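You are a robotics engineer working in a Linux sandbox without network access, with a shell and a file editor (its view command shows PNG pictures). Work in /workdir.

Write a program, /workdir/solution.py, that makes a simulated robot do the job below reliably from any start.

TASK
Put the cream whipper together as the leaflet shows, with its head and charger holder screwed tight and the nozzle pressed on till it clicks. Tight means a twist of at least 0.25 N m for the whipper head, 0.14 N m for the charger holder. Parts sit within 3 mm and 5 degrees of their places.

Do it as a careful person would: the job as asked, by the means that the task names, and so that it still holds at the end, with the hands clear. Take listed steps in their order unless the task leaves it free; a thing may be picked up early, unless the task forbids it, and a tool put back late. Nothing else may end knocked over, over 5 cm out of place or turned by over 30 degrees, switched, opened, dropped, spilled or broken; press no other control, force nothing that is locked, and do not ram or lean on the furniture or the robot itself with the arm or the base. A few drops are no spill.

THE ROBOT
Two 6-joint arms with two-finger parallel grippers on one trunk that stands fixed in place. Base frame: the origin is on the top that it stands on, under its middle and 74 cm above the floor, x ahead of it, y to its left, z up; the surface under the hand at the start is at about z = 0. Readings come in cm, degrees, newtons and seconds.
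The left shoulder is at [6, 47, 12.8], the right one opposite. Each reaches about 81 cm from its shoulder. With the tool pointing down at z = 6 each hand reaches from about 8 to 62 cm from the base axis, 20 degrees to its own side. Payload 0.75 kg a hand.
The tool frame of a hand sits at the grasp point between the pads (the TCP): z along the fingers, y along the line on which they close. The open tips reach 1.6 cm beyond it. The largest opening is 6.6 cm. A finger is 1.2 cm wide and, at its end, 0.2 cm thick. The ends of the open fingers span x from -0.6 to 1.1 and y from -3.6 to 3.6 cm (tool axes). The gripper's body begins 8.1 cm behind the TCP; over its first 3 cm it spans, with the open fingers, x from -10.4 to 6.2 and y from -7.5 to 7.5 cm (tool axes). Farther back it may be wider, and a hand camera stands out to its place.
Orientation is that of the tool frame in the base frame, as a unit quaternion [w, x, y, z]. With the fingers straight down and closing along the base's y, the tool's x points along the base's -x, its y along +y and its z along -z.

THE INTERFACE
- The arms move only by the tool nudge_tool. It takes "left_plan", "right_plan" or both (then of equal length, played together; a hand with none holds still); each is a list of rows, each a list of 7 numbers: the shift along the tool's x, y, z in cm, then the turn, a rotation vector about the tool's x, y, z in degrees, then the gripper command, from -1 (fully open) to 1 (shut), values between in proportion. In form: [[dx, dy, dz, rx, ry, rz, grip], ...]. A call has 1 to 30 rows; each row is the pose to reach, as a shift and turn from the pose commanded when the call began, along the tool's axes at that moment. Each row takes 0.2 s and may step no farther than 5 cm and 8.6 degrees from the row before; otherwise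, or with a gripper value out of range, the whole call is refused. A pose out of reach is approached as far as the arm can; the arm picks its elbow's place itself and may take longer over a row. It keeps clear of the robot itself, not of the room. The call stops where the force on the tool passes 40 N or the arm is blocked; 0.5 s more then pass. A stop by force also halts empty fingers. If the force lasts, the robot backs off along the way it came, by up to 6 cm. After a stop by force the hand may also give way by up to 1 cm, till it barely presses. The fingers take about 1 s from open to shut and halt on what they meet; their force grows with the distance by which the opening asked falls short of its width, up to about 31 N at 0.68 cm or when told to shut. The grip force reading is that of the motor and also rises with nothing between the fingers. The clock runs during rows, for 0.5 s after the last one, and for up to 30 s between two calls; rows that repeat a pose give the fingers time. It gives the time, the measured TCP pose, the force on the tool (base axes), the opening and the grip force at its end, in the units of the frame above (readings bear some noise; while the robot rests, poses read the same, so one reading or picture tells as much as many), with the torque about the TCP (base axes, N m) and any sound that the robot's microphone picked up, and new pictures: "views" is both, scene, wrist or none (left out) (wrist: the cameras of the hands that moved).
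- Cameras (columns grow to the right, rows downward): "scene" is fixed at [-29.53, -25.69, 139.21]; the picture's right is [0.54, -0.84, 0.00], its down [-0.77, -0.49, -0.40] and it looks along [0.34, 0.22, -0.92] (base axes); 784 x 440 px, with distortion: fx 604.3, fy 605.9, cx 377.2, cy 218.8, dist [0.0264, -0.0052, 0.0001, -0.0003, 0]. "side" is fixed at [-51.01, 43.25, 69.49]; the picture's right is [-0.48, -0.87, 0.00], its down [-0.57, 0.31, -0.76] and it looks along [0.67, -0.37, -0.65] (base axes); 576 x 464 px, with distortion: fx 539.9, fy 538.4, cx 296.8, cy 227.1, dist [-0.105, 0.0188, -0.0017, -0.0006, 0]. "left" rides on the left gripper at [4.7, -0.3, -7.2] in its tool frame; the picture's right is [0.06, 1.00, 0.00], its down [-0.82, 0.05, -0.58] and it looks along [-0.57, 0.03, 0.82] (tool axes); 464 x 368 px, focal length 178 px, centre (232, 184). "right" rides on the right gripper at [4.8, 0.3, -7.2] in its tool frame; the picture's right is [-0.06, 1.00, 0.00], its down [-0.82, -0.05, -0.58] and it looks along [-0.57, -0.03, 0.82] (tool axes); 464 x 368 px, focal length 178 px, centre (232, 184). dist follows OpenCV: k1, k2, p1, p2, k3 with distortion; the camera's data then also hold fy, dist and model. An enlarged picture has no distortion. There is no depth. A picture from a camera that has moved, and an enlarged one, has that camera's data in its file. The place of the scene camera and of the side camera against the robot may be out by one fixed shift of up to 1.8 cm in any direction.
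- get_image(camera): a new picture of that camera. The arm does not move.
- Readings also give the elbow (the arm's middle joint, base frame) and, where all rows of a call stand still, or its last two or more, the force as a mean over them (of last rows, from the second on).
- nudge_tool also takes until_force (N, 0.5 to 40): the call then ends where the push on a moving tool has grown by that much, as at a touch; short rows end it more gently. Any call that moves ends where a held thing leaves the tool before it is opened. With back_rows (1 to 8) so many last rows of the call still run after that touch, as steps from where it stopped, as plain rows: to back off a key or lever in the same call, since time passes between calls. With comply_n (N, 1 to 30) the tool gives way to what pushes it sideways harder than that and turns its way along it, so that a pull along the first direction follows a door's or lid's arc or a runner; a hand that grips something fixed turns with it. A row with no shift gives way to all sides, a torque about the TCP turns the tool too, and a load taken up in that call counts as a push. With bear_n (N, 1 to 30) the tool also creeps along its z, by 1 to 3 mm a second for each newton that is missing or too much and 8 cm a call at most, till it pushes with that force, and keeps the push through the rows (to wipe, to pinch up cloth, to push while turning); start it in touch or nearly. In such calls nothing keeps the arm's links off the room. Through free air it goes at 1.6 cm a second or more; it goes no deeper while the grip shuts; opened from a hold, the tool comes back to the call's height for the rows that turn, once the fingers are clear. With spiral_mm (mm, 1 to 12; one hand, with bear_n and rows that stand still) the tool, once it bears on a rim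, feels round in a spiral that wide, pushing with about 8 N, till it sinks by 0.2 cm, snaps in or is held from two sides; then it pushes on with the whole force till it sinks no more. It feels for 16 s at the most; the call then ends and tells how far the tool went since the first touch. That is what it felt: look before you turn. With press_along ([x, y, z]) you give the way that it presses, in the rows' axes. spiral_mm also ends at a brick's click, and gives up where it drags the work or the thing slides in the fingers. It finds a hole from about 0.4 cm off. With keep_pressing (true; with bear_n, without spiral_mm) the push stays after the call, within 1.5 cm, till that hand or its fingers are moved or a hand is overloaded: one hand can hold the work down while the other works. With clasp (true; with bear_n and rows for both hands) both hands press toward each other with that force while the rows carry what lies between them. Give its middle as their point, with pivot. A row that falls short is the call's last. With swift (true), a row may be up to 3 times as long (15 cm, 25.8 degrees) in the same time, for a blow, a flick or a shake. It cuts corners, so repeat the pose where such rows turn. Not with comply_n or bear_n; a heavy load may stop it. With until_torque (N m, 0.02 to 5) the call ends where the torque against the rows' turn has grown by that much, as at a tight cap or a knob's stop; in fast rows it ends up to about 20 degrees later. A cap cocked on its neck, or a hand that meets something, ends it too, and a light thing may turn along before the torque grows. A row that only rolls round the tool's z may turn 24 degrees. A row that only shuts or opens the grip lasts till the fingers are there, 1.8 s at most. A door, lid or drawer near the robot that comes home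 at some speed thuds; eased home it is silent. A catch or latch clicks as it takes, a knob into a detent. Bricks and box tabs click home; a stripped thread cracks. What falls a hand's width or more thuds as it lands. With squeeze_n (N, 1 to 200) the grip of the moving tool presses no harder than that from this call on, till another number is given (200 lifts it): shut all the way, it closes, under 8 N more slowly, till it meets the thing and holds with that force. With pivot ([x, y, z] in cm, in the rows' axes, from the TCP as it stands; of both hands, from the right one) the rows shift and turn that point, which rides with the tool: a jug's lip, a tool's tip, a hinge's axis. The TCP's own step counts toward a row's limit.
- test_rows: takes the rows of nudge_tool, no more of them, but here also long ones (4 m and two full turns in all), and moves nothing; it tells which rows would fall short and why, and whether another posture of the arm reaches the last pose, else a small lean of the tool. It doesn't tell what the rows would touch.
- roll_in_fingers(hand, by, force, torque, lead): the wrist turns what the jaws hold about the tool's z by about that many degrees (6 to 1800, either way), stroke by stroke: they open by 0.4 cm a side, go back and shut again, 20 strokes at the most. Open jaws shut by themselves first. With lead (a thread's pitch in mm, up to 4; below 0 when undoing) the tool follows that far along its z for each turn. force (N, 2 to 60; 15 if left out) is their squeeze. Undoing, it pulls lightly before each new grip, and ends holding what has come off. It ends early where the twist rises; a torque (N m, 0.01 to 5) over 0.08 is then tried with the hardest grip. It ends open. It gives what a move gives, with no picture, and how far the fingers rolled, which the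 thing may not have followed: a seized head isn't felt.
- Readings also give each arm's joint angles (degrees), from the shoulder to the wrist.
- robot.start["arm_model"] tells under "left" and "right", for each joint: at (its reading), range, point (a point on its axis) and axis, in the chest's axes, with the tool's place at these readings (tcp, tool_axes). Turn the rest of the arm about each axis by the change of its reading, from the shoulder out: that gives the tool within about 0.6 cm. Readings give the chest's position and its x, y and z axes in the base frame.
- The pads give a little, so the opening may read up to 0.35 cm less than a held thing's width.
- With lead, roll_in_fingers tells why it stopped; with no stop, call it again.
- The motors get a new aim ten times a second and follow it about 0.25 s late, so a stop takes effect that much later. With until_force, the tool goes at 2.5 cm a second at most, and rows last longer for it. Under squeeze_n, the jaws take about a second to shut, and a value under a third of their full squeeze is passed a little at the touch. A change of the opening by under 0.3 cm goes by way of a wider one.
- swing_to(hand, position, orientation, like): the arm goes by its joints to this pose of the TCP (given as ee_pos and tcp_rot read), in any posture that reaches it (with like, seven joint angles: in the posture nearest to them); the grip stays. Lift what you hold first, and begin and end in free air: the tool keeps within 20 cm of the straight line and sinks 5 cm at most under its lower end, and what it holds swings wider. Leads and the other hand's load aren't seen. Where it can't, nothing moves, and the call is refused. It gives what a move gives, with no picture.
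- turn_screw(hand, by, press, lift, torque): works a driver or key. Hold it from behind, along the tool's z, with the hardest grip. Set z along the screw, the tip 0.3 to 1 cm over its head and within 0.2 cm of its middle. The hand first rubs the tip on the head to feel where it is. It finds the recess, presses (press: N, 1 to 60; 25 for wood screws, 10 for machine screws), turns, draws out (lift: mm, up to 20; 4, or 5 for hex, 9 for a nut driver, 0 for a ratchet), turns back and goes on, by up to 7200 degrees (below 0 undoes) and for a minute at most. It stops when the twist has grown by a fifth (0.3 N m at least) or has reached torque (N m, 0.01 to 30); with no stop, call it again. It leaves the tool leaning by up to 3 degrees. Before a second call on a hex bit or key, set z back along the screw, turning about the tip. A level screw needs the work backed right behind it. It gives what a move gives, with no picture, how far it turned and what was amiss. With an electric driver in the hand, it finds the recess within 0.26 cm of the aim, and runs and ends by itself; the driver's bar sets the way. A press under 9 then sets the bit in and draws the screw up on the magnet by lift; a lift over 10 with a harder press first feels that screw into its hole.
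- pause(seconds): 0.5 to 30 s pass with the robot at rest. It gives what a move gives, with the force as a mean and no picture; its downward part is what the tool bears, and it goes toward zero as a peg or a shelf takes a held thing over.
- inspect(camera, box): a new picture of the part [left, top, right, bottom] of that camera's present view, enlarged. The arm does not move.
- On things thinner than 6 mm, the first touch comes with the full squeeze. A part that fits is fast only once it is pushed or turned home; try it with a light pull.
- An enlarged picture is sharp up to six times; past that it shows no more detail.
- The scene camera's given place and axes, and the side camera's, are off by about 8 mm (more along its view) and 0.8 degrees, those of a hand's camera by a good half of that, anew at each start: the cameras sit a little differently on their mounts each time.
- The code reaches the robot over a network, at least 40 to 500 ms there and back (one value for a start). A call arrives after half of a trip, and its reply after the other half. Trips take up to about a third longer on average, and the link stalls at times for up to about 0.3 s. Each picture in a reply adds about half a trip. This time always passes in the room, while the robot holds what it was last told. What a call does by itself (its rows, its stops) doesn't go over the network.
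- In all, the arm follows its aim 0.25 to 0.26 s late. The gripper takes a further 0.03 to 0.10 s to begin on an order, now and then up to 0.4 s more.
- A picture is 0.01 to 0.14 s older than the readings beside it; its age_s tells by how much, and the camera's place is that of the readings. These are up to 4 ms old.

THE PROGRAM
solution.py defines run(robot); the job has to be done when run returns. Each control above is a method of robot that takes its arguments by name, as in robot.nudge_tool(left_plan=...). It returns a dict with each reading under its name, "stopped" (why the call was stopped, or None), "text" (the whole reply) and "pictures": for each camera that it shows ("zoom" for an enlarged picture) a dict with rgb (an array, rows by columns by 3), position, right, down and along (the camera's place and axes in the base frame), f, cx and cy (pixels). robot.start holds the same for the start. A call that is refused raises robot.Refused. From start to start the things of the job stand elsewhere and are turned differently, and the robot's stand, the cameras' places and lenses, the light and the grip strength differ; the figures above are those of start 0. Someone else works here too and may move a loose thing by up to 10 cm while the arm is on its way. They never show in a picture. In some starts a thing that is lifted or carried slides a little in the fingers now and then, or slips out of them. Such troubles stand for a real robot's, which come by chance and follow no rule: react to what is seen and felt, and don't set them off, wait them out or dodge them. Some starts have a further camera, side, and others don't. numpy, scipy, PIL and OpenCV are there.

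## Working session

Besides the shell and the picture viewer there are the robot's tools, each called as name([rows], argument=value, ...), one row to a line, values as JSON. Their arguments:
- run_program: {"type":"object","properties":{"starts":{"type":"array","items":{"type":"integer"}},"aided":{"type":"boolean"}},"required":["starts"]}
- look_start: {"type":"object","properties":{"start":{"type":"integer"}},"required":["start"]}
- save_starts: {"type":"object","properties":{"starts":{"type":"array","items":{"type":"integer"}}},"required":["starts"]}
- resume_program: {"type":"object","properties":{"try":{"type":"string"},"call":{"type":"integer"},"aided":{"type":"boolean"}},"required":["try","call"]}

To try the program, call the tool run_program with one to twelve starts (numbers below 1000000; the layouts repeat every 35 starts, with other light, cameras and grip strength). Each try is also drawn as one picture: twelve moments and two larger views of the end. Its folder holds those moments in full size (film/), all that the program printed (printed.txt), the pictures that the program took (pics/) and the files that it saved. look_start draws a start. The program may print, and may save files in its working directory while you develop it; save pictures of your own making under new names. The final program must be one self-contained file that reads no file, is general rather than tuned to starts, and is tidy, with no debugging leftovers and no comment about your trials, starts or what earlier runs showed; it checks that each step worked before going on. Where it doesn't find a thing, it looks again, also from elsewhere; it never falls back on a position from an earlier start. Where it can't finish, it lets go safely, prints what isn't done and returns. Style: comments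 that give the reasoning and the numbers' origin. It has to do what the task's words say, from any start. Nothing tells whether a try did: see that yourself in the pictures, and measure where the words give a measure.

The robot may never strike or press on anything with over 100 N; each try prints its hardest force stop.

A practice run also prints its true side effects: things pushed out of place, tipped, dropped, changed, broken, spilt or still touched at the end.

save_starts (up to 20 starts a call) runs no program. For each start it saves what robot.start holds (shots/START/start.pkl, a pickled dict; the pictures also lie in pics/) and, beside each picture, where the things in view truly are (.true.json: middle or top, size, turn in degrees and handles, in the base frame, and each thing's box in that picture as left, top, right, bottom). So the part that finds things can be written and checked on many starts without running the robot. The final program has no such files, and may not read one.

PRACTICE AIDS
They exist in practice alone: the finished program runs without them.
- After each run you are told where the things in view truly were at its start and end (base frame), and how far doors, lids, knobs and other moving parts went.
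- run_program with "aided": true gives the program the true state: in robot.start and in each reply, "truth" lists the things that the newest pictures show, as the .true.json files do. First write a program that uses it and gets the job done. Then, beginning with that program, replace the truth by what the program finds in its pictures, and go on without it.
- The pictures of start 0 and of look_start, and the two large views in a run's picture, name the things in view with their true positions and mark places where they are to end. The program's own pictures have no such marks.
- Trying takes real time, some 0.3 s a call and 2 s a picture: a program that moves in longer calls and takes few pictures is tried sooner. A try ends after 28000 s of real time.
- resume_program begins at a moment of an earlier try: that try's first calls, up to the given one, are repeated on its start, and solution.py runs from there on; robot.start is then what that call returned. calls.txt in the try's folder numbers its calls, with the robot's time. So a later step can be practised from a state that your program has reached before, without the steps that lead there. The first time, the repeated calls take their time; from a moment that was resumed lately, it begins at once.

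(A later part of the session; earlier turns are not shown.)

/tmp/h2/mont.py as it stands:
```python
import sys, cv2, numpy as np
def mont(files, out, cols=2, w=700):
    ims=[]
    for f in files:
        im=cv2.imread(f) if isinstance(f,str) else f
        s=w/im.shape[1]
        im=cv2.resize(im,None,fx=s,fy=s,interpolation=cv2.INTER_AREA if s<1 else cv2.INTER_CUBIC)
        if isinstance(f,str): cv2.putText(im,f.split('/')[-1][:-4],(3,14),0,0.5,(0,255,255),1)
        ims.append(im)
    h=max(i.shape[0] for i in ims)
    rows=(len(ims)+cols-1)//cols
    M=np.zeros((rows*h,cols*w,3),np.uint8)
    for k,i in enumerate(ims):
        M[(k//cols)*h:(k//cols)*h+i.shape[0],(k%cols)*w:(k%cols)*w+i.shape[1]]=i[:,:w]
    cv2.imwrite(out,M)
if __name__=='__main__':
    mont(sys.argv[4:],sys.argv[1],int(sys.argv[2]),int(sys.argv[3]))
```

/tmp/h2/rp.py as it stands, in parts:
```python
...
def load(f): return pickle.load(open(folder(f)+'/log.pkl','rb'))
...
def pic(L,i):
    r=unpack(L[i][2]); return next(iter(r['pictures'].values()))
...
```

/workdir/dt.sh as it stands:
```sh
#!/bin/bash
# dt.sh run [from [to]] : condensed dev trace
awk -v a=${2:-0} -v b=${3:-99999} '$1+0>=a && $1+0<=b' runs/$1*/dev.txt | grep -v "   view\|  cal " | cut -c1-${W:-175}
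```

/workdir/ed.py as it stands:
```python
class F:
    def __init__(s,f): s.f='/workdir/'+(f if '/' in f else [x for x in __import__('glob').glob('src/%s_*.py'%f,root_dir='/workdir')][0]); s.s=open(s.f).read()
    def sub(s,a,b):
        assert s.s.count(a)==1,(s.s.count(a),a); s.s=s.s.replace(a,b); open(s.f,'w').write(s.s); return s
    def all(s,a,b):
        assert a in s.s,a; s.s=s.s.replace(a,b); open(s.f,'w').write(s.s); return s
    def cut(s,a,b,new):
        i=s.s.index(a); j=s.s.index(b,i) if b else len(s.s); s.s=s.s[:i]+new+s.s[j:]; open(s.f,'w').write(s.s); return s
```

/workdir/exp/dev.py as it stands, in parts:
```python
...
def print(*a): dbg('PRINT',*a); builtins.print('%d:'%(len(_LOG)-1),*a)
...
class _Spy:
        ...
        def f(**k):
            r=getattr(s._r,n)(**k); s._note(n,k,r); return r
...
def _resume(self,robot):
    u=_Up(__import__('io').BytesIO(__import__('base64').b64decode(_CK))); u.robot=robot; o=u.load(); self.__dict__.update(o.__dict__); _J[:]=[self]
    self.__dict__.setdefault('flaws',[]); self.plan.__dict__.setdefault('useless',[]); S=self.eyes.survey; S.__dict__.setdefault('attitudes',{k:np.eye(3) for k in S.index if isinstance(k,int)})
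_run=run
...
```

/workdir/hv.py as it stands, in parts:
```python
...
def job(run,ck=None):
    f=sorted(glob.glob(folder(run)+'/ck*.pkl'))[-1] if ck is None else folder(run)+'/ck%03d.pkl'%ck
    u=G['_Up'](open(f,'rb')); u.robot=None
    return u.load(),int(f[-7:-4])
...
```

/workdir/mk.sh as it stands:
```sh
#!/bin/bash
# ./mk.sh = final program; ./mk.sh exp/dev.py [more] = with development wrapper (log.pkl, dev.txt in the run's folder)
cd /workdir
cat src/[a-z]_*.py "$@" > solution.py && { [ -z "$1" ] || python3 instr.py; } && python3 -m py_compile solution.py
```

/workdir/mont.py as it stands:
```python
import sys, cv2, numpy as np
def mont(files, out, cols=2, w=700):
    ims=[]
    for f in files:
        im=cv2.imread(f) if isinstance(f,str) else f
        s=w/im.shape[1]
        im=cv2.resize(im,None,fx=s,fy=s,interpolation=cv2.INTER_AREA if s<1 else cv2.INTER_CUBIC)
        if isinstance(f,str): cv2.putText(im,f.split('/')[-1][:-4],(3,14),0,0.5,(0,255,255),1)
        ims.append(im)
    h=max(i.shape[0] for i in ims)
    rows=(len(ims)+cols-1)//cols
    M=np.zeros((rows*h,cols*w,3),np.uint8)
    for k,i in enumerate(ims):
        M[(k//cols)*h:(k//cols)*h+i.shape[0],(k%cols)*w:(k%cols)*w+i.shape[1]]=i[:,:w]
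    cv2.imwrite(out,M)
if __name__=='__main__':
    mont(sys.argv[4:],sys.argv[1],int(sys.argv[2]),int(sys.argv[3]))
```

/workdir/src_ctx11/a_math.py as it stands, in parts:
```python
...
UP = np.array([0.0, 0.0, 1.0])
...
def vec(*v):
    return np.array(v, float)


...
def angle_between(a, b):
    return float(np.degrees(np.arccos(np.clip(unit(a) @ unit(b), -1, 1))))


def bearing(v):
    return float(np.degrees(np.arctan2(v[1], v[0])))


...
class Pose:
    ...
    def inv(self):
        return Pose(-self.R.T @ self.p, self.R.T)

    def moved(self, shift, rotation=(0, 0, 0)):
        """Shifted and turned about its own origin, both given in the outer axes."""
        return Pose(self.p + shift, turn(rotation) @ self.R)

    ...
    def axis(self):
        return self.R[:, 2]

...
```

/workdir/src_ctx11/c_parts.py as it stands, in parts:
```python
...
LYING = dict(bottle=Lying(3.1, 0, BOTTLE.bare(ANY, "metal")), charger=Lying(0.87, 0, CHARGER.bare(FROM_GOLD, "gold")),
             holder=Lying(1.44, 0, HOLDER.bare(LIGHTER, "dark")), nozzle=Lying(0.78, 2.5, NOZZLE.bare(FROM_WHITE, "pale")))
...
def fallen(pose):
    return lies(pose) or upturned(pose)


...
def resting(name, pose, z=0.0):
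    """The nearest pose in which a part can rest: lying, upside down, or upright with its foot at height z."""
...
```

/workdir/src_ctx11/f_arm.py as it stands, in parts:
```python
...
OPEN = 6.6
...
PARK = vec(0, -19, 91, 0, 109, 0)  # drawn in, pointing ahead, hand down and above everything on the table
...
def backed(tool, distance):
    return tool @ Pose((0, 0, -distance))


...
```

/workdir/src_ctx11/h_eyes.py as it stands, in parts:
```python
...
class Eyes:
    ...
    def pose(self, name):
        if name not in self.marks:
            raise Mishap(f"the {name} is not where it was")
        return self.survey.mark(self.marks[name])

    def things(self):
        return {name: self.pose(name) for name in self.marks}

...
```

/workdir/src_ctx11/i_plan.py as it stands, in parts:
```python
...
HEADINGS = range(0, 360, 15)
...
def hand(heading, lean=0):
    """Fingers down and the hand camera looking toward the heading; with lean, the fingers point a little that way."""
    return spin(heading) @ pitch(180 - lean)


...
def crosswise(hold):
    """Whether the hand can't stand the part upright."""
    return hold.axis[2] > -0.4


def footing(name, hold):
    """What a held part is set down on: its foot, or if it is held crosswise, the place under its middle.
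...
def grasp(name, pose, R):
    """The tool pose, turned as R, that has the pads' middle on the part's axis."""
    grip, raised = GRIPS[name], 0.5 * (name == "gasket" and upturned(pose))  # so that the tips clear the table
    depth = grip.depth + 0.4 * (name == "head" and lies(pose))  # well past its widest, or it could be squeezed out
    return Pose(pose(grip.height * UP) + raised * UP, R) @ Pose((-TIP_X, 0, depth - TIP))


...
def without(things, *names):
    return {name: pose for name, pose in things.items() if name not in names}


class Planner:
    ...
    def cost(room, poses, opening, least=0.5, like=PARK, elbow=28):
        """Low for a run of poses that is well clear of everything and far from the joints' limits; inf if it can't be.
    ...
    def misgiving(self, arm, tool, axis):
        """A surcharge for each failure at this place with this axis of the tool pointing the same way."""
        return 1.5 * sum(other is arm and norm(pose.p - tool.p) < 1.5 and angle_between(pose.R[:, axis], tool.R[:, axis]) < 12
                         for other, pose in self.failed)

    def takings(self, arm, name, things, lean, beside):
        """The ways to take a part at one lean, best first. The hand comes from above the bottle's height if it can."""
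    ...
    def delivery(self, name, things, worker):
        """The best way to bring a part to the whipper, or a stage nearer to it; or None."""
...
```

run_program(starts=[105,106,107,108,109,110,112,114,116,118,119,121], aided=true)

```text
start 105: the program ran to its end; ended at 1155 s after 535 calls; force stops 0; side effects: none; picture: runs/043_start105/film.png
truly, at the start (base frame, cm): whipper bottle middle [8.6, 9.9, 6.7], turned 1.0 degrees; whipper gasket middle [-3.2, 28.9, 0.6], turned -168.0 degrees; gas charger middle [18.4, 30.9, 3.3], turned 87.0 degrees; whipper head middle [-0.8, -19.5, 2.2], turned -41.0 degrees; charger holder middle [9.8, -3.1, 3.6], turned -84.0 degrees; whipper nozzle middle [-9.5, -0.7, 2.2], turned -45.0 degrees; espresso cup middle [46.0, 36.0, 2.8], turned -90.0 degrees; charger block middle [14.0, 25.0, 1.6], turned -84.0 degrees
truly, at the end (base frame, cm): whipper bottle middle [5.4, 26.2, 6.7], turned 0.0 degrees; whipper gasket middle [5.3, 26.2, 13.4], turned -113.0 degrees; gas charger middle [6.2, 25.1, 18.1], turned -19.0 degrees; whipper head middle [5.9, 26.6, 14.1], turned -50.0 degrees; charger holder middle [6.2, 25.1, 18.7], turned -101.0 degrees; whipper nozzle middle [4.2, 27.6, 17.1], turned -59.0 degrees; espresso cup middle [46.0, 36.0, 2.8], turned -90.0 degrees; charger block middle [14.0, 25.0, 1.6], turned -84.0 degrees
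40: the left arm builds the whipper at [ 6. 26.]
110: the head has moved by 7.4 cm
110: the head has to be taken another way
535: the whipper is together
cpu 121 calls 536 time 1154

start 106: the program ran to its end; ended at 985 s after 542 calls; force stops 0; side effects: none; picture: runs/043_start106/film.png
truly, at the start (base frame, cm): whipper bottle middle [9.1, 13.2, 6.7], turned -127.0 degrees; whipper gasket middle [13.4, -3.0, 0.6], turned 26.0 degrees; gas charger middle [19.2, -25.2, 3.3], turned -78.0 degrees; whipper head middle [24.2, 10.1, 2.2], turned 123.0 degrees; charger holder middle [29.5, 23.5, 3.6], turned -65.0 degrees; whipper nozzle middle [6.9, -15.6, 2.2], turned -89.0 degrees; charger block middle [6.0, -25.0, 1.6], turned 96.0 degrees
truly, at the end (base frame, cm): whipper bottle middle [9.4, 14.0, 6.7], turned -130.0 degrees; whipper gasket middle [9.5, 13.9, 13.4], turned 8.0 degrees; gas charger middle [8.5, 14.9, 18.1], turned 145.0 degrees; whipper head middle [8.9, 13.5, 14.1], turned 135.0 degrees; charger holder middle [8.4, 14.9, 18.7], turned -119.0 degrees; whipper nozzle middle [10.6, 12.7, 17.1], turned -74.0 degrees
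12: the charger has moved by 1.6 cm
24: the left arm builds the whipper at [ 9. 13.]
542: the whipper is together
cpu 109 calls 543 time 985

start 107: the program ran to its end; ended at 1029 s after 578 calls; force stops 0; side effects: none; picture: runs/043_start107/film.png
truly, at the start (base frame, cm): whipper bottle middle [22.7, -14.5, 6.7], turned 108.0 degrees; whipper gasket middle [20.0, -5.0, 0.6], turned 110.0 degrees; gas charger middle [13.0, -11.3, 3.3], turned 44.0 degrees; whipper head middle [21.5, 17.7, 2.2], turned -29.0 degrees; charger holder middle [10.5, -6.8, 3.6], turned 100.0 degrees; whipper nozzle middle [4.8, 24.4, 2.2], turned -32.0 degrees; charger block middle [1.0, -20.0, 1.6], turned 96.0 degrees
truly, at the end (base frame, cm): whipper bottle middle [22.6, -15.1, 6.7], turned 110.0 degrees; whipper gasket middle [22.6, -15.1, 13.4], turned 95.0 degrees; gas charger middle [23.0, -16.4, 18.1], turned -16.0 degrees; whipper head middle [23.2, -15.0, 14.1], turned -76.0 degrees; charger holder middle [22.9, -16.4, 18.7], turned 64.0 degrees; whipper nozzle middle [22.2, -13.4, 17.1], turned 12.0 degrees
5: the block has moved by 1.4 cm
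17: the right arm builds the whipper at [ 23. -15.]
48: the gasket sits askew by 5 degrees
578: the whipper is together
cpu 90 calls 579 time 1029

start 108: the program ran to its end; ended at 888 s after 513 calls; force stops 0; side effects: none; picture: runs/043_start108/film.png
truly, at the start (base frame, cm): whipper bottle middle [10.3, -1.8, 6.7], turned -49.0 degrees; whipper gasket middle [8.4, 11.9, 0.6], turned 21.0 degrees; gas charger middle [-0.2, 14.6, 3.3], turned -25.0 degrees; whipper head middle [17.0, -13.0, 2.2], turned -11.0 degrees; charger holder middle [27.5, -17.5, 3.6], turned 114.0 degrees; whipper nozzle middle [4.2, -14.7, 2.2], turned 99.0 degrees; leaflet middle [43.7, -5.7, 13.3], turned -88.0 degrees; charger block middle [19.0, 20.0, 1.6], turned -84.0 degrees; espresso cup middle [51.0, 31.0, 2.8], turned -90.0 degrees
truly, at the end (base frame, cm): whipper bottle middle [16.2, -2.2, 6.7], turned -63.0 degrees; whipper gasket middle [16.2, -2.2, 13.4], turned 39.0 degrees; gas charger middle [15.5, -1.0, 18.1], turned 6.0 degrees; whipper head middle [15.6, -2.5, 14.1], turned 120.0 degrees; charger holder middle [15.5, -1.0, 18.7], turned 134.0 degrees; whipper nozzle middle [17.1, -3.7, 17.1], turned -110.0 degrees
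7: the holder has moved by 1.0 cm
44: the right arm builds the whipper at [16. -2.]
513: the whipper is together
cpu 69 calls 514 time 888

start 109: the program ran to its end; ended at 913 s after 475 calls; force stops 0; side effects: none; picture: runs/043_start109/film.png
truly, at the start (base frame, cm): whipper bottle middle [19.4, 0.8, 6.7], turned 87.0 degrees; whipper gasket middle [11.2, -10.8, 0.6], turned 159.0 degrees; gas charger middle [14.0, 7.8, 3.3], turned 143.0 degrees; whipper head middle [2.4, 15.1, 2.2], turned -118.0 degrees; charger holder middle [18.5, 31.1, 3.6], turned -49.0 degrees; whipper nozzle middle [20.9, 12.8, 2.2], turned 57.0 degrees
truly, at the end (base frame, cm): whipper bottle middle [26.3, 8.2, 6.7], turned 103.0 degrees; whipper gasket middle [26.2, 8.2, 13.4], turned -169.0 degrees; whipper head middle [26.5, 8.8, 14.1], turned -19.0 degrees; charger holder middle [27.5, 7.8, 18.7], turned 50.0 degrees; whipper nozzle middle [24.6, 8.8, 17.1], turned 88.0 degrees
43: the left arm builds the whipper at [26.  8.]
475: the whipper is together
cpu 73 calls 476 time 912

start 110: the program ran to its end; ended at 917 s after 538 calls; force stops 0; side effects: none; picture: runs/043_start110/film.png
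truly, at the start (base frame, cm): whipper bottle middle [14.9, -1.4, 6.7], turned -131.0 degrees; whipper gasket middle [8.6, 8.8, 0.6], turned -119.0 degrees; gas charger middle [5.9, 22.2, 3.3], turned 142.0 degrees; whipper head middle [-1.6, 14.3, 2.2], turned 136.0 degrees; charger holder middle [5.9, -14.1, 3.6], turned 143.0 degrees; whipper nozzle middle [24.4, -10.8, 2.2], turned -93.0 degrees; leaflet middle [42.8, 1.9, 13.3], turned -99.0 degrees; charger block middle [19.0, 20.0, 1.6], turned -84.0 degrees; espresso cup middle [51.0, 31.0, 2.8], turned -90.0 degrees
truly, at the end (base frame, cm): whipper bottle middle [32.3, 16.4, 6.7], turned -101.0 degrees; whipper gasket middle [32.4, 16.4, 13.4], turned -166.0 degrees; gas charger middle [31.0, 16.2, 18.1], turned -173.0 degrees; whipper head middle [32.4, 15.7, 14.1], turned -172.0 degrees; charger holder middle [31.0, 16.2, 18.7], turned -165.0 degrees; whipper nozzle middle [34.1, 16.6, 17.1], turned -3.0 degrees; espresso cup middle [51.0, 31.0, 2.8], turned -90.0 degrees; charger block middle [19.0, 20.0, 1.6], turned -84.0 degrees
47: the left arm builds the whipper at [32. 16.]
538: the whipper is together
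cpu 67 calls 539 time 917

start 112: the program ran to its end; ended at 538 s after 171 calls; force stops 0; side effects: none; picture: runs/043_start112/film.png
truly, at the start (base frame, cm): whipper bottle middle [7.5, 10.6, 6.7], turned 117.0 degrees; whipper gasket middle [13.6, -18.2, 0.6], turned -114.0 degrees; gas charger middle [4.7, -20.1, 3.3], turned -105.0 degrees; whipper head middle [13.3, -1.3, 2.2], turned -66.0 degrees; charger holder middle [22.0, 19.9, 3.6], turned -66.0 degrees; whipper nozzle middle [6.7, 28.2, 2.2], turned -31.0 degrees
truly, at the end (base frame, cm): whipper bottle middle [19.9, 8.3, 6.7], turned 133.0 degrees; whipper gasket middle [19.9, 8.3, 13.4], turned 22.0 degrees; gas charger middle [4.7, -20.1, 3.3], turned -105.0 degrees; whipper head middle [6.7, 8.2, 2.5], turned -107.0 degrees; charger holder middle [22.0, 19.9, 3.6], turned -66.0 degrees; whipper nozzle middle [6.7, 28.2, 2.2], turned -31.0 degrees
36: the bottle does not show in the fingers as it should
71: the left arm builds the whipper at [20.  8.]
129: the left arm stopped (stopped in row 7 (left hand): the held thing left the tool; the commanded pose is now the measured one)
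143: the head has fallen over
143: the head can't be brought to the whipper
145: the head can't be brought to the whipper
147: the head can't be brought to the whipper
149: the head can't be brought to the whipper
151: the head can't be brought to the whipper
153: the head can't be brought to the whipper
155: the head can't be brought to the whipper
157: the head can't be brought to the whipper
159: the head can't be brought to the whipper
161: the head can't be brought to the whipper
163: the head can't be brought to the whipper
165: the head can't be brought to the whipper
167: the head can't be brought to the whipper
171: not done: head on, head tight, charger in, holder on, holder tight, nozzle home
cpu 216 calls 172 time 537

start 114: the program ran to its end; ended at 832 s after 476 calls; force stops 0; side effects: none; picture: runs/043_start114/film.png
truly, at the start (base frame, cm): whipper bottle middle [10.6, -11.9, 6.7], turned -111.0 degrees; whipper gasket middle [19.7, -0.5, 0.6], turned -106.0 degrees; gas charger middle [24.1, 6.1, 3.3], turned 127.0 degrees; whipper head middle [8.2, 20.7, 2.2], turned -77.0 degrees; charger holder middle [20.4, 17.5, 3.6], turned -70.0 degrees; whipper nozzle middle [-1.6, 11.5, 2.2], turned -71.0 degrees; charger block middle [1.0, -20.0, 1.6], turned 96.0 degrees
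truly, at the end (base frame, cm): whipper bottle middle [10.4, 8.7, 6.7], turned -99.0 degrees; whipper gasket middle [10.3, 8.7, 13.4], turned -109.0 degrees; gas charger middle [9.3, 9.6, 18.1], turned 96.0 degrees; whipper head middle [10.0, 8.2, 14.1], turned 139.0 degrees; charger holder middle [9.3, 9.6, 18.7], turned -95.0 degrees; whipper nozzle middle [11.7, 7.5, 17.1], turned 123.0 degrees
41: the left arm builds the whipper at [10.  8.]
83: the head has moved by 5.4 cm
83: the head has to be taken another way
476: the whipper is together
cpu 79 calls 477 time 832

start 116: the program ran to its end; ended at 1079 s after 566 calls; force stops 0; side effects: none; picture: runs/043_start116/film.png
truly, at the start (base frame, cm): whipper bottle middle [3.5, -31.0, 6.7], turned 95.0 degrees; whipper gasket middle [19.5, -18.8, 0.6], turned 109.0 degrees; gas charger middle [8.3, -5.9, 3.3], turned -79.0 degrees; whipper head middle [-2.0, -13.2, 2.2], turned -174.0 degrees; charger holder middle [23.4, -35.2, 3.6], turned 98.0 degrees; whipper nozzle middle [18.0, -3.1, 2.2], turned 156.0 degrees; leaflet middle [41.2, -9.0, 13.3], turned -95.0 degrees; espresso cup middle [51.0, 21.0, 2.8], turned -90.0 degrees
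truly, at the end (base frame, cm): whipper bottle middle [7.9, -26.5, 6.7], turned 81.0 degrees; whipper gasket middle [7.9, -26.4, 13.4], turned 140.0 degrees; gas charger middle [8.8, -27.5, 18.1], turned -5.0 degrees; whipper head middle [8.4, -26.1, 14.1], turned -44.0 degrees; charger holder middle [8.9, -27.5, 18.7], turned 146.0 degrees; whipper nozzle middle [6.7, -25.4, 17.1], turned 34.0 degrees
42: the right arm builds the whipper at [  8. -26.]
74: the gasket sits askew by 6 degrees
464: the nozzle does not show in the fingers as it should
491: the nozzle does not show in the fingers as it should
566: the whipper is together
cpu 103 calls 567 time 1079

start 118: the program ran to its end; ended at 1029 s after 508 calls; force stops 0; side effects: none; picture: runs/043_start118/film.png
truly, at the start (base frame, cm): whipper bottle middle [1.9, -16.3, 6.7], turned -83.0 degrees; whipper gasket middle [18.0, -15.2, 0.6], turned -39.0 degrees; gas charger middle [23.1, -28.6, 3.3], turned -3.0 degrees; whipper head middle [14.8, 20.6, 2.2], turned -73.0 degrees; charger holder middle [4.4, -9.3, 3.6], turned -56.0 degrees; whipper nozzle middle [13.5, -7.6, 2.2], turned -97.0 degrees
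truly, at the end (base frame, cm): whipper bottle middle [18.3, -2.9, 6.7], turned -97.0 degrees; whipper gasket middle [18.2, -3.0, 13.4], turned -96.0 degrees; gas charger middle [19.3, -2.0, 18.1], turned 26.0 degrees; whipper head middle [17.8, -2.4, 14.1], turned 41.0 degrees; charger holder middle [19.3, -2.0, 18.7], turned -65.0 degrees; whipper nozzle middle [17.0, -4.0, 17.1], turned -81.0 degrees
45: the right arm builds the whipper at [18. -2.]
83: the gasket sits askew by 9 degrees
436: the nozzle does not show where it should
508: the whipper is together
cpu 97 calls 509 time 1029

start 119: the program ran to its end; ended at 1036 s after 507 calls; force stops 0; side effects: none; picture: runs/043_start119/film.png
truly, at the start (base frame, cm): whipper bottle middle [20.0, -9.0, 6.7], turned -129.0 degrees; whipper gasket middle [2.4, -22.5, 0.6], turned -89.0 degrees; gas charger middle [5.2, -14.4, 3.3], turned 87.0 degrees; whipper head middle [15.2, -22.6, 2.2], turned -140.0 degrees; charger holder middle [10.8, -4.1, 3.6], turned 52.0 degrees; whipper nozzle middle [10.9, 16.8, 2.2], turned 100.0 degrees; charger block middle [1.0, -30.0, 1.6], turned 96.0 degrees
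truly, at the end (base frame, cm): whipper bottle middle [19.8, -9.6, 6.7], turned -129.0 degrees; whipper gasket middle [19.9, -9.5, 13.4], turned -105.0 degrees; gas charger middle [18.7, -8.8, 18.1], turned 70.0 degrees; whipper head middle [19.5, -10.1, 14.1], turned 149.0 degrees; charger holder middle [18.7, -8.9, 18.7], turned 11.0 degrees; whipper nozzle middle [21.3, -10.5, 17.1], turned -36.0 degrees
5: the block has moved by 1.1 cm
17: the right arm builds the whipper at [20. -9.]
507: the whipper is together
cpu 73 calls 508 time 1035

start 121: the program ran to its end; ended at 922 s after 519 calls; force stops 0; side effects: none; picture: runs/043_start121/film.png
truly, at the start (base frame, cm): whipper bottle middle [6.5, -10.0, 6.7], turned -140.0 degrees; whipper gasket middle [29.0, -5.2, 0.6], turned -42.0 degrees; gas charger middle [18.9, 5.1, 3.3], turned 126.0 degrees; whipper head middle [18.6, -19.8, 2.2], turned 108.0 degrees; charger holder middle [20.3, -9.6, 3.6], turned -119.0 degrees; whipper nozzle middle [9.5, 1.0, 2.2], turned 91.0 degrees; charger block middle [6.0, -25.0, 1.6], turned 96.0 degrees
truly, at the end (base frame, cm): whipper bottle middle [25.4, 21.2, 6.7], turned -111.0 degrees; whipper gasket middle [25.4, 21.2, 13.4], turned -14.0 degrees; gas charger middle [24.1, 21.2, 18.1], turned 140.0 degrees; whipper head middle [25.4, 20.5, 14.1], turned 177.0 degrees; charger holder middle [24.1, 21.2, 18.7], turned -99.0 degrees; whipper nozzle middle [27.2, 21.0, 17.1], turned 135.0 degrees
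5: the holder has moved by 1.0 cm
53: the left arm builds the whipper at [26. 20.]
519: the whipper is together
cpu 91 calls 520 time 922
```

```bash
cd /workdir; ./dt.sh 043_start112 24 50; echo ...; ./dt.sh 043_start112 108 147; echo; ./dt.sh 043_start116 445 520 | cut -c1-160; echo; grep -A0 "^4[23][0-9] " runs/043_start118/dev.txt | cut -c1-160
```

```text
 28  112   sight bottle 0.69 [-0.01 -0.31] fit-mark [ 0.01  0.07 -0.02] tilt 0.1 true z [0.0, 13.4]
 34  121   hand bottle 0.56/0.57 pinch [0.21 0.01 1.33] axis [-0. -0. -1.] w 4.71 err [-0.03 -0.33  0.03] tilt 0.0/0
 36  123 PRINT the bottle does not show in the fingers as it should
 36  123 >> regroup
 37  128   TRUE bottle in left moved [0.14 0.02 0.2 ] tilt 0
 40  133 ADVANCE ('gasket', 'in')
 40  133 >> seek gasket bottle
 43  143 ADVANCE ('gasket', 'in')
 43  143 >> choose_site
 43  143 >> pick bottle left lean 0 cost 0.1
 48  174   sight bottle 0.55 [ 0.02 -0.19] fit-mark [-0.03  0.02  0.  ] tilt 0.3 true z [0.0, 13.4]
...
108  281 >> settle right
110  288   sight gasket 0.70 [ 0.27 -0.43] fit-mark [-0.02  0.07 -0.18] tilt 0.3 true z [12.8, 13.9]
110  288   lean 2.5 true 0
110  288 ADVANCE ('head', 'on')
110  288 >> pick head left lean 0 cost 0.4
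117  313   sight head 0.70 [ 0.18 -0.39]y-0 fit-mark [-0.03 -0.04 -0.26] tilt 0.1 true z [0.0, 4.4]
120  318   sight head 0.79 [ 0.2  -0.44]y0 fit-mark [ 0.02 -0.03 -0.05] tilt 0.6 true z [0.0, 4.4]
126  327   hand head 0.48/0.46 pinch [0.3  0.01 1.27] axis [ 0.  0. -1.] w 5.7 err [ 0.17 -0.41  0.03] tilt 0.4/0
128  329   hand head 0.52/0.49 pinch [0.29 0.01 1.26] axis [ 0.01  0.   -1.  ] w 5.7 err [ 0.15 -0.35  0.06] tilt 1.1/1
129  333 REPLY ['stopped in row 7 (left hand): the held thing left the tool; the commanded pose is now the measured one']
129  333   TRUE head in left moved [  1.74 -10.45  14.13] tilt 148
129  333 PRINT the left arm stopped (stopped in row 7 (left hand): the held thing left the tool; the commanded pose is now the measured one)
129  333 >> regroup
132  338 ADVANCE ('head', 'on')
132  338 >> seek head gasket
143  351 PRINT the head has fallen over
143  351 ADVANCE ('head', 'on')
143  351 PRINT the head can't be brought to the whipper
143  351 >> regroup
145  505 ADVANCE ('head', 'on')
145  505 PRINT the head can't be brought to the whipper
145  505 >> regroup
147  508 ADVANCE ('head', 'on')
147  508 PRINT the head can't be brought to the whipper
147  508 >> regroup

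449  889 >> pick nozzle right lean 0 cost 1.5
454  900   sight nozzle 0.45 [-0.02  0.01] fit-mark [-0.02 -0.03  0.07] tilt 0.7 true z [0.0, 4.4]
457  903   sight nozzle 0.34 [-0.   -0.02] fit-mark [-0.01  0.02 -0.05] tilt 0.3 true z [0.0, 4.4]
462  909   hand nozzle 0.18/0.15 pinch [ 0.2  -0.    1.35] axis [-0. -0. -1.] w 1.36 err [-0.04  0.01 -0.01] tilt 0.2/0
464  911 PRINT the nozzle does not show in the fingers as it should
464  911 >> regroup
466  914 ADVANCE ('nozzle', 'home')
466  914 >> stow right
473  922   sight nozzle 0.34 [ 0.   -0.03] fit-mark [ 0.   -0.02  0.01] tilt 0.2 true z [0.0, 4.4]
473  922 ADVANCE ('nozzle', 'home')
473  922 >> pick nozzle right lean 0 cost 1.5
478  928   sight nozzle 0.40 [ 0. -0.] fit-mark [-0.02 -0.04  0.09] tilt 0.8 true z [0.0, 4.4]
484  935   sight nozzle 0.35 [-0.04 -0.01] fit-mark [-0.01  0.01 -0.03] tilt 0.3 true z [0.0, 4.4]
489  941   hand nozzle 0.14/0.10 pinch [ 0.05 -0.    1.25] axis [ 0.01 -0.   -1.  ] w 1.38 err [-0.06  0.   -0.02] tilt 0.1/0
491  942 PRINT the nozzle does not show in the fingers as it should
491  942 >> regroup
493  946 ADVANCE ('nozzle', 'home')
493  946 >> stow right
499  953   sight nozzle 0.32 [ 0.01 -0.01] fit-mark [ 0.02  0.02 -0.11] tilt 0.2 true z [0.0, 4.4]
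499  953 ADVANCE ('nozzle', 'home')
499  953 >> pick nozzle right lean 15 cost 2.3
503  959   sight nozzle 0.40 [0.04 0.01] fit-mark [-0.02 -0.01  0.04] tilt 0.3 true z [0.0, 4.4]
506  963   sight nozzle 0.44 [0.   0.05] fit-mark [ 0.02  0.09 -0.11] tilt 0.1 true z [0.0, 4.4]
517  974   hand nozzle 0.20/0.22 pinch [ 0.24 -0.01  1.39] axis [-0.26 -0.   -0.97] w 1.36 err [-0.11  0.06  0.02] tilt 0.1/0
519  976   hand nozzle 0.25/0.26 pinch [ 0.24 -0.03  1.38] axis [-0.25 -0.   -0.97] w 1.36 err [-0.02  0.08 -0.01] tilt 0.2/0
520  980 >> steady

428  821   stroke 1077 0.05 [ 0.    0.01 -0.02  0.06  0.09  0.1   0.14  0.16  0.16  0.2   0.22] 2.78 2.78
431  824   view right noz:0.36[-0.08  0.27] hea:0.48[-0.09  0.24]y1 hol:0.67[-0.2   0.28] 
431  824 ADVANCE ('nozzle', 'home')
431  824 >> pick nozzle right lean 15 cost 4.9
436  848   view right bot:0.70[-0.07  0.3 ] hea:0.76[-0.09  0.24]y1 
436  848 PRINT the nozzle does not show where it should
436  848 >> regroup
438  853 ADVANCE ('nozzle', 'home')
438  853 >> seek nozzle head
438  853 >> release
```

View /workdir/runs/043_start112/film.png

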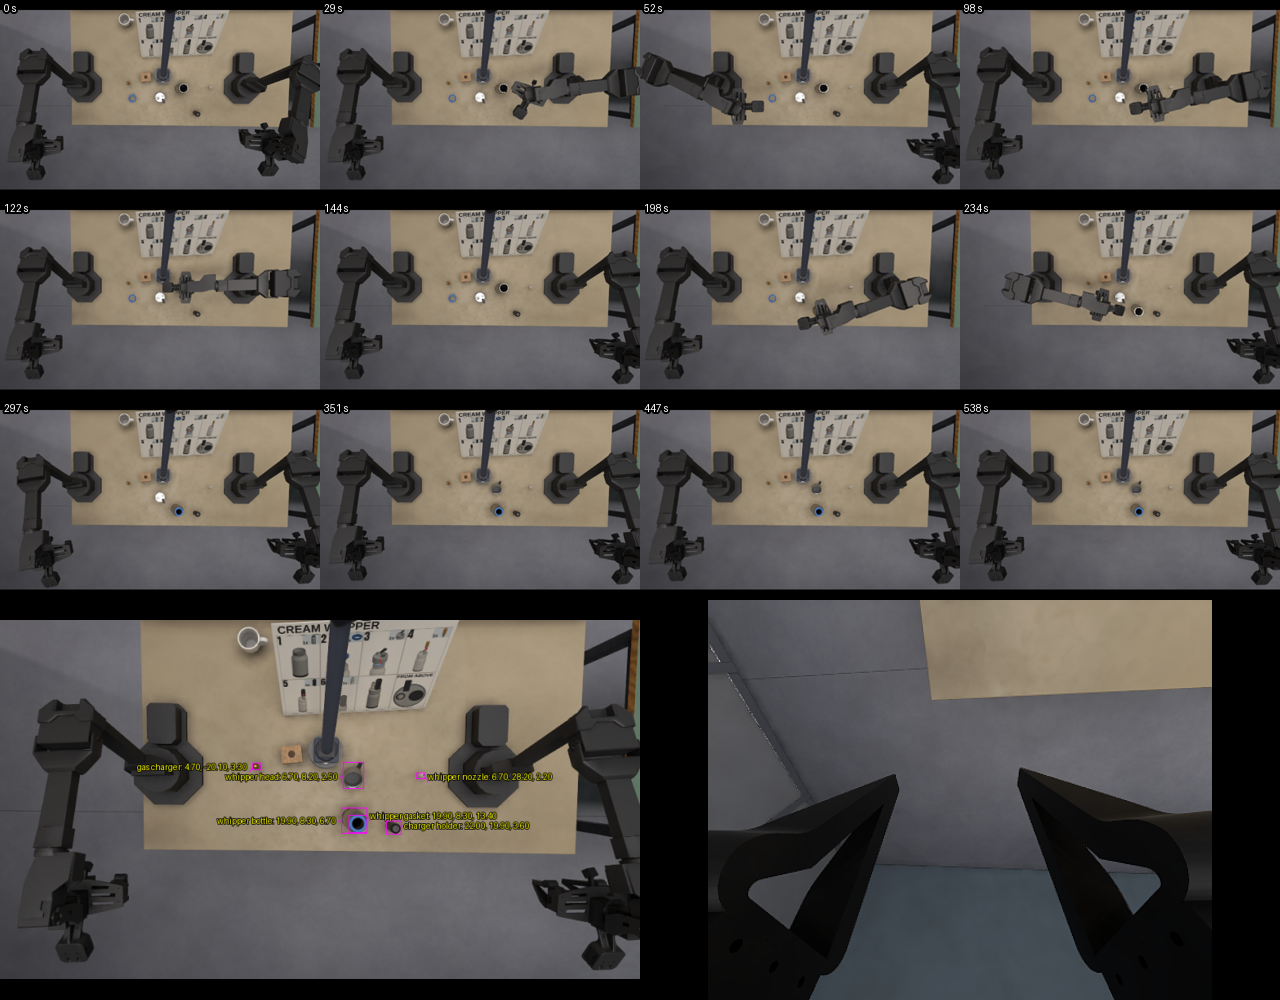

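```bash
cd /workdir; ls runs/043_start112/ck* | tr '\n' ' '; cat > t77.py <<'E'
from hv import *
for run,ck in (('043_start112',143),('041_start74',186),('042_start89',155),('038_start52',128)):
    J,_=job(run,ck); E=J.eyes; P=J.plan; T=E.things(); H=T['head']
    print(run,H.p,'tilt %.0f b %.0f'%(angle_between(H.axis,UP),bearing(H.axis)))
    for arm in J.arms.values():
        room=P.room(arm,without(T,'head'),PARK)
        for flip in (0,180):
            out=[]
            for lean in (-40,-36,-18,0,18,36,50):
                tool=grasp('head',H,hand(bearing(H.axis)+flip,lean)); best=np.inf
                for rise in (15,9):
                    hover=rise/-tool.axis[2]
                    best=min(best,P.cost(room,[tool.moved(rise*UP),*[backed(tool,f*hover) for f in (1,.6,.3,0)],tool.moved(rise/2*UP)],OPEN))
                hold=tool.inv()@H; t=angle_between((footing('head',hold).inv()@hold).axis,UP)
                out.append('%d:%.1f(%.0f)'%(lean,best,t))
            print(' ',arm.side,flip,*out)
E
ls runs/042_start89/ck* runs/038_start52/ck* | tr '\n' ' '; python3 t77.py
```

```text
runs/043_start112/ck000.pkl runs/043_start112/ck017.pkl runs/043_start112/ck040.pkl runs/043_start112/ck043.pkl runs/043_start112/ck071.pkl runs/043_start112/ck110.pkl runs/043_start112/ck132.pkl runs/043_start112/ck143.pkl runs/043_start112/ck145.pkl runs/043_start112/ck147.pkl runs/043_start112/ck149.pkl runs/043_start112/ck151.pkl runs/043_start112/ck153.pkl runs/043_start112/ck155.pkl runs/043_start112/ck157.pkl runs/043_start112/ck159.pkl runs/043_start112/ck161.pkl runs/043_start112/ck163.pkl runs/043_start112/ck165.pkl runs/043_start112/ck167.pkl runs/038_start52/ck118.pkl runs/038_start52/ck128.pkl runs/038_start52/ck156.pkl runs/038_start52/ck160.pkl runs/038_start52/ck197.pkl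 runs/038_start52/ck317.pkl runs/038_start52/ck354.pkl runs/038_start52/ck420.pkl runs/038_start52/ck524.pkl runs/042_start89/ck088.pkl runs/042_start89/ck090.pkl runs/042_start89/ck115.pkl runs/042_start89/ck155.pkl runs/042_start89/ck187.pkl 043_start112 [8.43 7.53 3.95] tilt 147 b 175
  left 0 -40:inf(48) -36:inf(52) -18:inf(70) 0:1.5(88) 18:inf(106) 36:inf(124) 50:inf(138)
  left 180 -40:inf(114) -36:inf(118) -18:inf(136) 0:inf(154) 18:inf(172) 36:inf(170) 50:inf(156)
  right 0 -40:inf(48) -36:inf(52) -18:inf(70) 0:1.5(88) 18:inf(106) 36:inf(124) 50:inf(138)
  right 180 -40:inf(114) -36:inf(118) -18:inf(136) 0:inf(154) 18:inf(172) 36:inf(170) 50:inf(156)
041_start74 [10.56 21.33  4.33] tilt 174 b -12
  left 0 -40:0.8(75) -36:0.8(79) -18:0.6(97) 0:0.3(115) 18:0.5(133) 36:0.7(151) 50:0.9(165)
  left 180 -40:0.6(87) -36:0.6(91) -18:0.5(109) 0:0.5(127) 18:0.6(145) 36:1.1(163) 50:2.1(177)
  right 0 -40:inf(75) -36:inf(79) -18:inf(97) 0:inf(115) 18:inf(133) 36:inf(151) 50:inf(165)
  right 180 -40:inf(87) -36:inf(91) -18:inf(109) 0:inf(127) 18:inf(145) 36:inf(163) 50:inf(177)
042_start89 [7.14 9.42 2.87] tilt 89 b 27
  left 0 -40:0.6(0) -36:0.6(0) -18:0.5(12) 0:0.5(30) 18:1.6(48) 36:inf(66) 50:inf(80)
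  left 180 -40:inf(172) -36:inf(176) -18:inf(166) 0:inf(148) 18:0.5(130) 36:0.7(0) 50:0.9(0)
  right 0 -40:inf(0) -36:inf(0) -18:inf(12) 0:inf(30) 18:inf(48) 36:inf(66) 50:inf(80)
  right 180 -40:inf(172) -36:inf(176) -18:inf(166) 0:inf(148) 18:inf(130) 36:inf(0) 50:inf(0)
038_start52 [  9.78 -13.8    2.93] tilt 91 b -146
  left 0 -40:inf(0) -36:inf(0) -18:inf(14) 0:inf(32) 18:inf(50) 36:inf(68) 50:inf(82)
  left 180 -40:inf(170) -36:inf(174) -18:inf(168) 0:inf(150) 18:inf(132) 36:inf(0) 50:inf(0)
  right 0 -40:0.7(0) -36:0.7(0) -18:0.6(14) 0:1.9(32) 18:inf(50) 36:inf(68) 50:inf(82)
  right 180 -40:inf(170) -36:inf(174) -18:inf(168) 0:inf(150) 18:0.5(132) 36:0.7(0) 50:0.9(0)
```

```bash
cd /workdir; python3 - <<'E'
import rp,cv2,numpy as np
from mont import mont
ims=[]
for r,i in (('043_start112',34),('043_start112',36),('043_start116',462),('043_start116',464),('043_start116',519),('043_start118',436)):
    im=rp.pic(rp.load(r),i)['rgb'][...,::-1].copy(); cv2.putText(im,r[-3:]+' %d'%i,(3,16),0,.6,(0,255,255),2); ims.append(im)
mont(ims,'v/m.png',3,464)
E
grep -h "  hand " runs/043*/dev.txt runs/037*/dev.txt | awk '{split($5,a,"/"); n[$4]++; if(a[1]<0.3) lo[$4]++; if(!($4 in m)||a[1]<m[$4]) m[$4]=a[1]} END{for(k in n) print k,n[k],lo[k]+0,m[k]}'; grep -h "short" runs/043*/dev.txt | awk '{print $4}' | sort -n | tr '\n' ' '; grep -h "stroke [0-9]" runs/043*/dev.txt | awk '$4>1000' | cut -c10-150
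```

```text
gasket 72 0 0.44
holder 81 1 0.26
charger 77 1 0.29
nozzle 85 13 0.14
head 79 1 0.27
bottle 34 0 0.34
-0.24 -0.19 -0.19 -0.18 -0.14 -0.14 -0.13 -0.10 -0.08 -0.07 -0.06 -0.06 -0.04 -0.04 -0.04 -0.03 -0.03 -0.02 -0.01 -0.01 0.00 0.00 0.00 0.00 0.01 0.01 0.01 0.02 0.02 0.02 0.02 0.03 0.04 0.04 0.05 0.05 0.05 0.09 0.10 0.11 0.13 0.15 0.16 0.18 0.20 0.20 0.22 0.23 0.24 0.26 0.28 0.34 0.34 0.47 0.48 0.55   stroke 1060 0.06 [0.   0.02 0.02] 5.75 5.75
  stroke 1090 0.06 [ 0.    0.01  0.04  0.01  0.    0.02  0.01 -0.04  0.12  0.2   0.24  0.34] 5.71 5.71
  stroke 1084 0.05 [ 0.   -0.01  0.02  0.08  0.08  0.11  0.1   0.12  0.15  0.16  0.2   0.18  0.2   0.21  0.24] 2.75 2.71
  stroke 1063 0.05 [0.   0.04 0.02] 5.71 5.71
  stroke 1086 0.05 [ 0.    0.    0.02 -0.01  0.03 -0.01  0.09  0.26  0.26  0.4 ] 5.68 5.68
  stroke 1089 0.06 [ 0.    0.    0.    0.01  0.02  0.01 -0.02  0.06  0.07  0.12  0.14  0.15  0.18  0.21  0.2   0.23] 2.76 2.76
  stroke 1092 0.08 [ 0.    0.06  0.01 -0.04  0.   -0.02  0.02  0.03  0.01 -0.02  0.02  0.01] 5.7 5.7
  stroke 1114 0.08 [ 0.    0.02  0.   -0.06  0.02  0.04  0.23  0.3   0.36] 5.63 5.63
  stroke 1095 0.05 [ 0.    0.02  0.02  0.01  0.03 -0.02  0.03  0.06  0.08  0.05  0.1   0.12  0.11  0.16  0.19  0.19  0.2   0.24] 2.76 2.72
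  stroke 1060 0.06 [0.   0.05 0.02] 5.72 5.72
  stroke 1084 0.07 [ 0.    0.03  0.01  0.01 -0.02  0.02  0.1   0.23  0.29  0.34  0.35] 5.71 5.71
  stroke 1094 0.05 [ 0.    0.    0.02  0.02  0.03 -0.02 -0.01  0.04  0.02  0.03  0.08  0.11  0.15  0.13  0.2   0.18  0.18] 2.77 2.77
  stroke 1071 0.06 [ 0.    0.    0.01  0.01 -0.02] 5.76 5.76
  stroke 1087 0.06 [ 0.    0.01 -0.    0.05  0.18  0.28  0.31  0.32  0.39] 5.68 5.68
  stroke 1075 0.05 [0.   0.   0.   0.1  0.1  0.14 0.14 0.18 0.22 0.18 0.2 ] 2.8 2.77
  stroke 1088 0.06 [ 0.    0.01  0.02  0.02 -0.03 -0.04 -0.02  0.07  0.16  0.29  0.31  0.39] 5.7 5.7
  stroke 1072 0.05 [0.   0.01 0.02 0.08 0.1  0.11 0.16 0.18 0.23] 2.76 2.76
  stroke 1068 0.05 [ 0.    0.05  0.04 -0.04] 5.72 5.72
  stroke 1086 0.06 [0.   0.01 0.   0.01 0.05 0.16 0.27 0.34] 5.67 5.67
  stroke 1078 0.05 [ 0.   -0.02 -0.02  0.08  0.08  0.1   0.16  0.14  0.18  0.2   0.18  0.22] 2.76 2.72
  stroke 1077 0.06 [ 0.    0.02  0.01 -0.03 -0.   -0.03  0.06] 5.71 5.71
  stroke 1085 0.06 [0.   0.12 0.24 0.32 0.3  0.39] 5.64 5.64
  stroke 1081 0.07 [ 0.   -0.04  0.    0.07  0.04  0.07  0.11  0.1   0.15  0.2   0.19  0.22  0.21  0.23] 2.77 2.77
  stroke 1084 0.06 [ 0.    0.02 -0.    0.02  0.03 -0.02  0.04  0.18  0.28  0.29  0.35] 5.67 5.66
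  stroke 1077 0.05 [ 0.    0.01 -0.02  0.06  0.09  0.1   0.14  0.16  0.16  0.2   0.22] 2.78 2.78
  stroke 1052 0.05 [ 0.   -0.01  0.03] 5.71 5.71
  stroke 1085 0.05 [ 0.    0.02  0.02 -0.01  0.06  0.    0.    0.15  0.25  0.32  0.35] 5.73 5.73
  stroke 1080 0.06 [ 0.    0.02 -0.03  0.03  0.04  0.07  0.11  0.12  0.16  0.16  0.2   0.23] 2.78 2.78
  stroke 1071 0.06 [ 0.    0.02  0.02 -0.08 -0.  ] 5.72 5.72
  stroke 1087 0.07 [0.   0.04 0.   0.1  0.18 0.25 0.36] 5.69 5.69
  stroke 1075 0.05 [ 0.   -0.01 -0.02  0.06  0.08  0.16  0.16  0.16  0.2   0.2   0.24] 2.78 2.78
```

View /workdir/v/m.png

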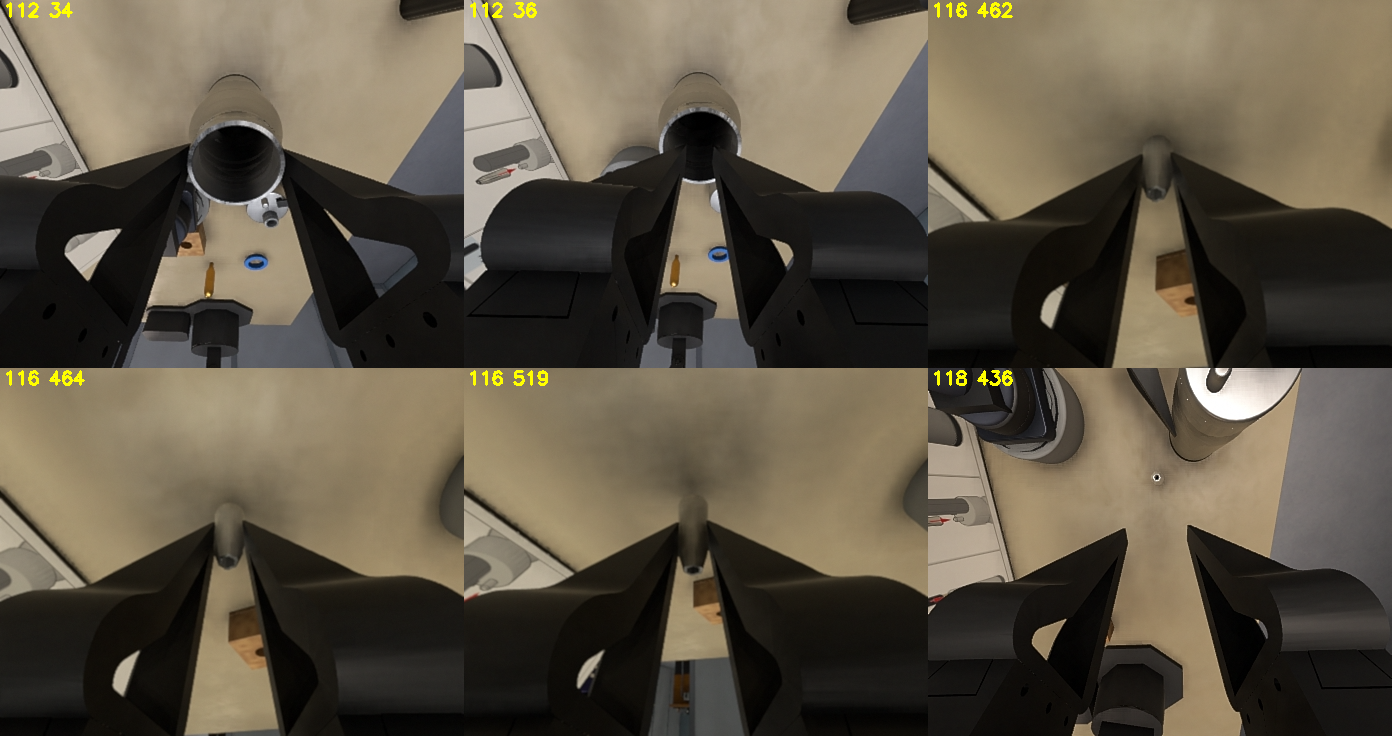

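```bash
cd /workdir; python3 - <<'E'
from ed import F
i=F('i')
i.sub('''        return [lean for lean in (0, -18, -36, -40) if angle_between(pose.axis, UP) + lean < 105 or lean < -30]
''','''        return (0, -18, 18, -36, 36, -40, 45) if name == "head" else (-36, -40)
''')
i.sub('''    return [hand(heading, lean) for heading in (HEADINGS if abs(pose.axis[2]) > 0.97 else [bearing(pose.axis)])]
''','''    return [hand(heading, lean) for heading in (HEADINGS if abs(pose.axis[2]) > 0.97 else bearing(pose.axis) + vec(0, 180))]
''')
i.sub('''def slant_cost(lean):''','''def tilt_cost(name, hold):
    """A head that is set down tilted by over 50 degrees won't tip onto its foot, and has to be turned once more."""
    tilt = angle_between(footing(name, hold).axis, hold.axis)
    return tilt / 20 if name == "head" and tilt > 50 else 0.0


def slant_cost(lean):''')
i.sub('''                    cost += extra + slant_cost(lean) + self.misgiving(arm, tool, 2)
''','''                    cost += extra + slant_cost(lean) + tilt_cost(name, tool.inv() @ pose) + self.misgiving(arm, tool, 2)
''')
i.sub('''            if crosswise(hold) and name in LYING and cost < np.inf:  # what counts is whether it can then be taken aslant
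                onward = self.takings(arm, name, {**things, name: resting(name, poses[-1] @ hold)}, -38, beside)
''','''            end = resting(name, poses[-1] @ hold)
            if fallen(end) and cost < np.inf:  # what counts is whether it can then be taken aslant
                onward = self.takings(arm, name, {**things, name: end}, -38, beside)
''')
f=F('f')
f.sub('''        self.firm, self.balks = True, 0  # whether''','''        self.clarity = 1.0  # how well the load showed when it was gripped; a pale one fades in a blurred picture
        self.firm, self.balks = True, 0  # whether''')
h=F('h')
h.sub('''        if arm.firm and found.merit < 0.22 and not fresh:
''','''        if fresh:
            arm.clarity = found.merit
        elif arm.firm and found.merit < np.clip(0.7 * arm.clarity, 0.1, 0.22):
''')
E
./mk.sh; sed -i "s/self.__dict__.setdefault('flaws',\[\]);/[a.__dict__.setdefault('clarity',1.) for a in self.arms.values()];/" exp/dev.py
cat > t78.py <<'E'
from hv import *
for run,ck in ((('043_start112',143),('041_start74',186),('041_start74',226)),(('042_start89',155),('038_start52',128)))[int(sys.argv[1])]:
    J,_=job(run,ck); E=J.eyes; P=J.plan; T=E.things(); H=T['head']; t=time.time()
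    w=P.delivery('head',T,J.worker)
    if not w: print(run,None); continue
    hold=w.tool.inv()@H; print(run,'tilt %.0f'%angle_between(H.axis,UP),w.arm.side,'cost %.1f lean %.0f'%(w.cost,angle_between(w.tool.axis,-UP)),w.spot,'-> %.0f'%angle_between(footing('head',hold).axis,hold.axis),'%.0fs'%(time.time()-t),flush=True)
E
(python3 t78.py 0 > v/a2.txt 2>&1 & python3 t78.py 1 > v/b2.txt 2>&1; wait); cat v/a2.txt v/b2.txt
python3 - <<'E'
import rp
for upto in (464,):
    pass
E
```

```text
043_start112 tilt 147 left cost 20.6 lean 0 [ 6. 10.  0.] -> 88 4s
041_start74 tilt 174 left cost 19.1 lean 0 [ 2. 12.  0.] -> 117 13s
041_start74 tilt 94 left cost 3.1 lean 0 [ 2. 14.  0.] -> 35 2s
042_start89 tilt 89 left cost 3.1 lean 0 [14.  0.  0.] -> 30 2s
038_start52 tilt 91 right cost 4.8 lean 36 None -> 0 11s
```

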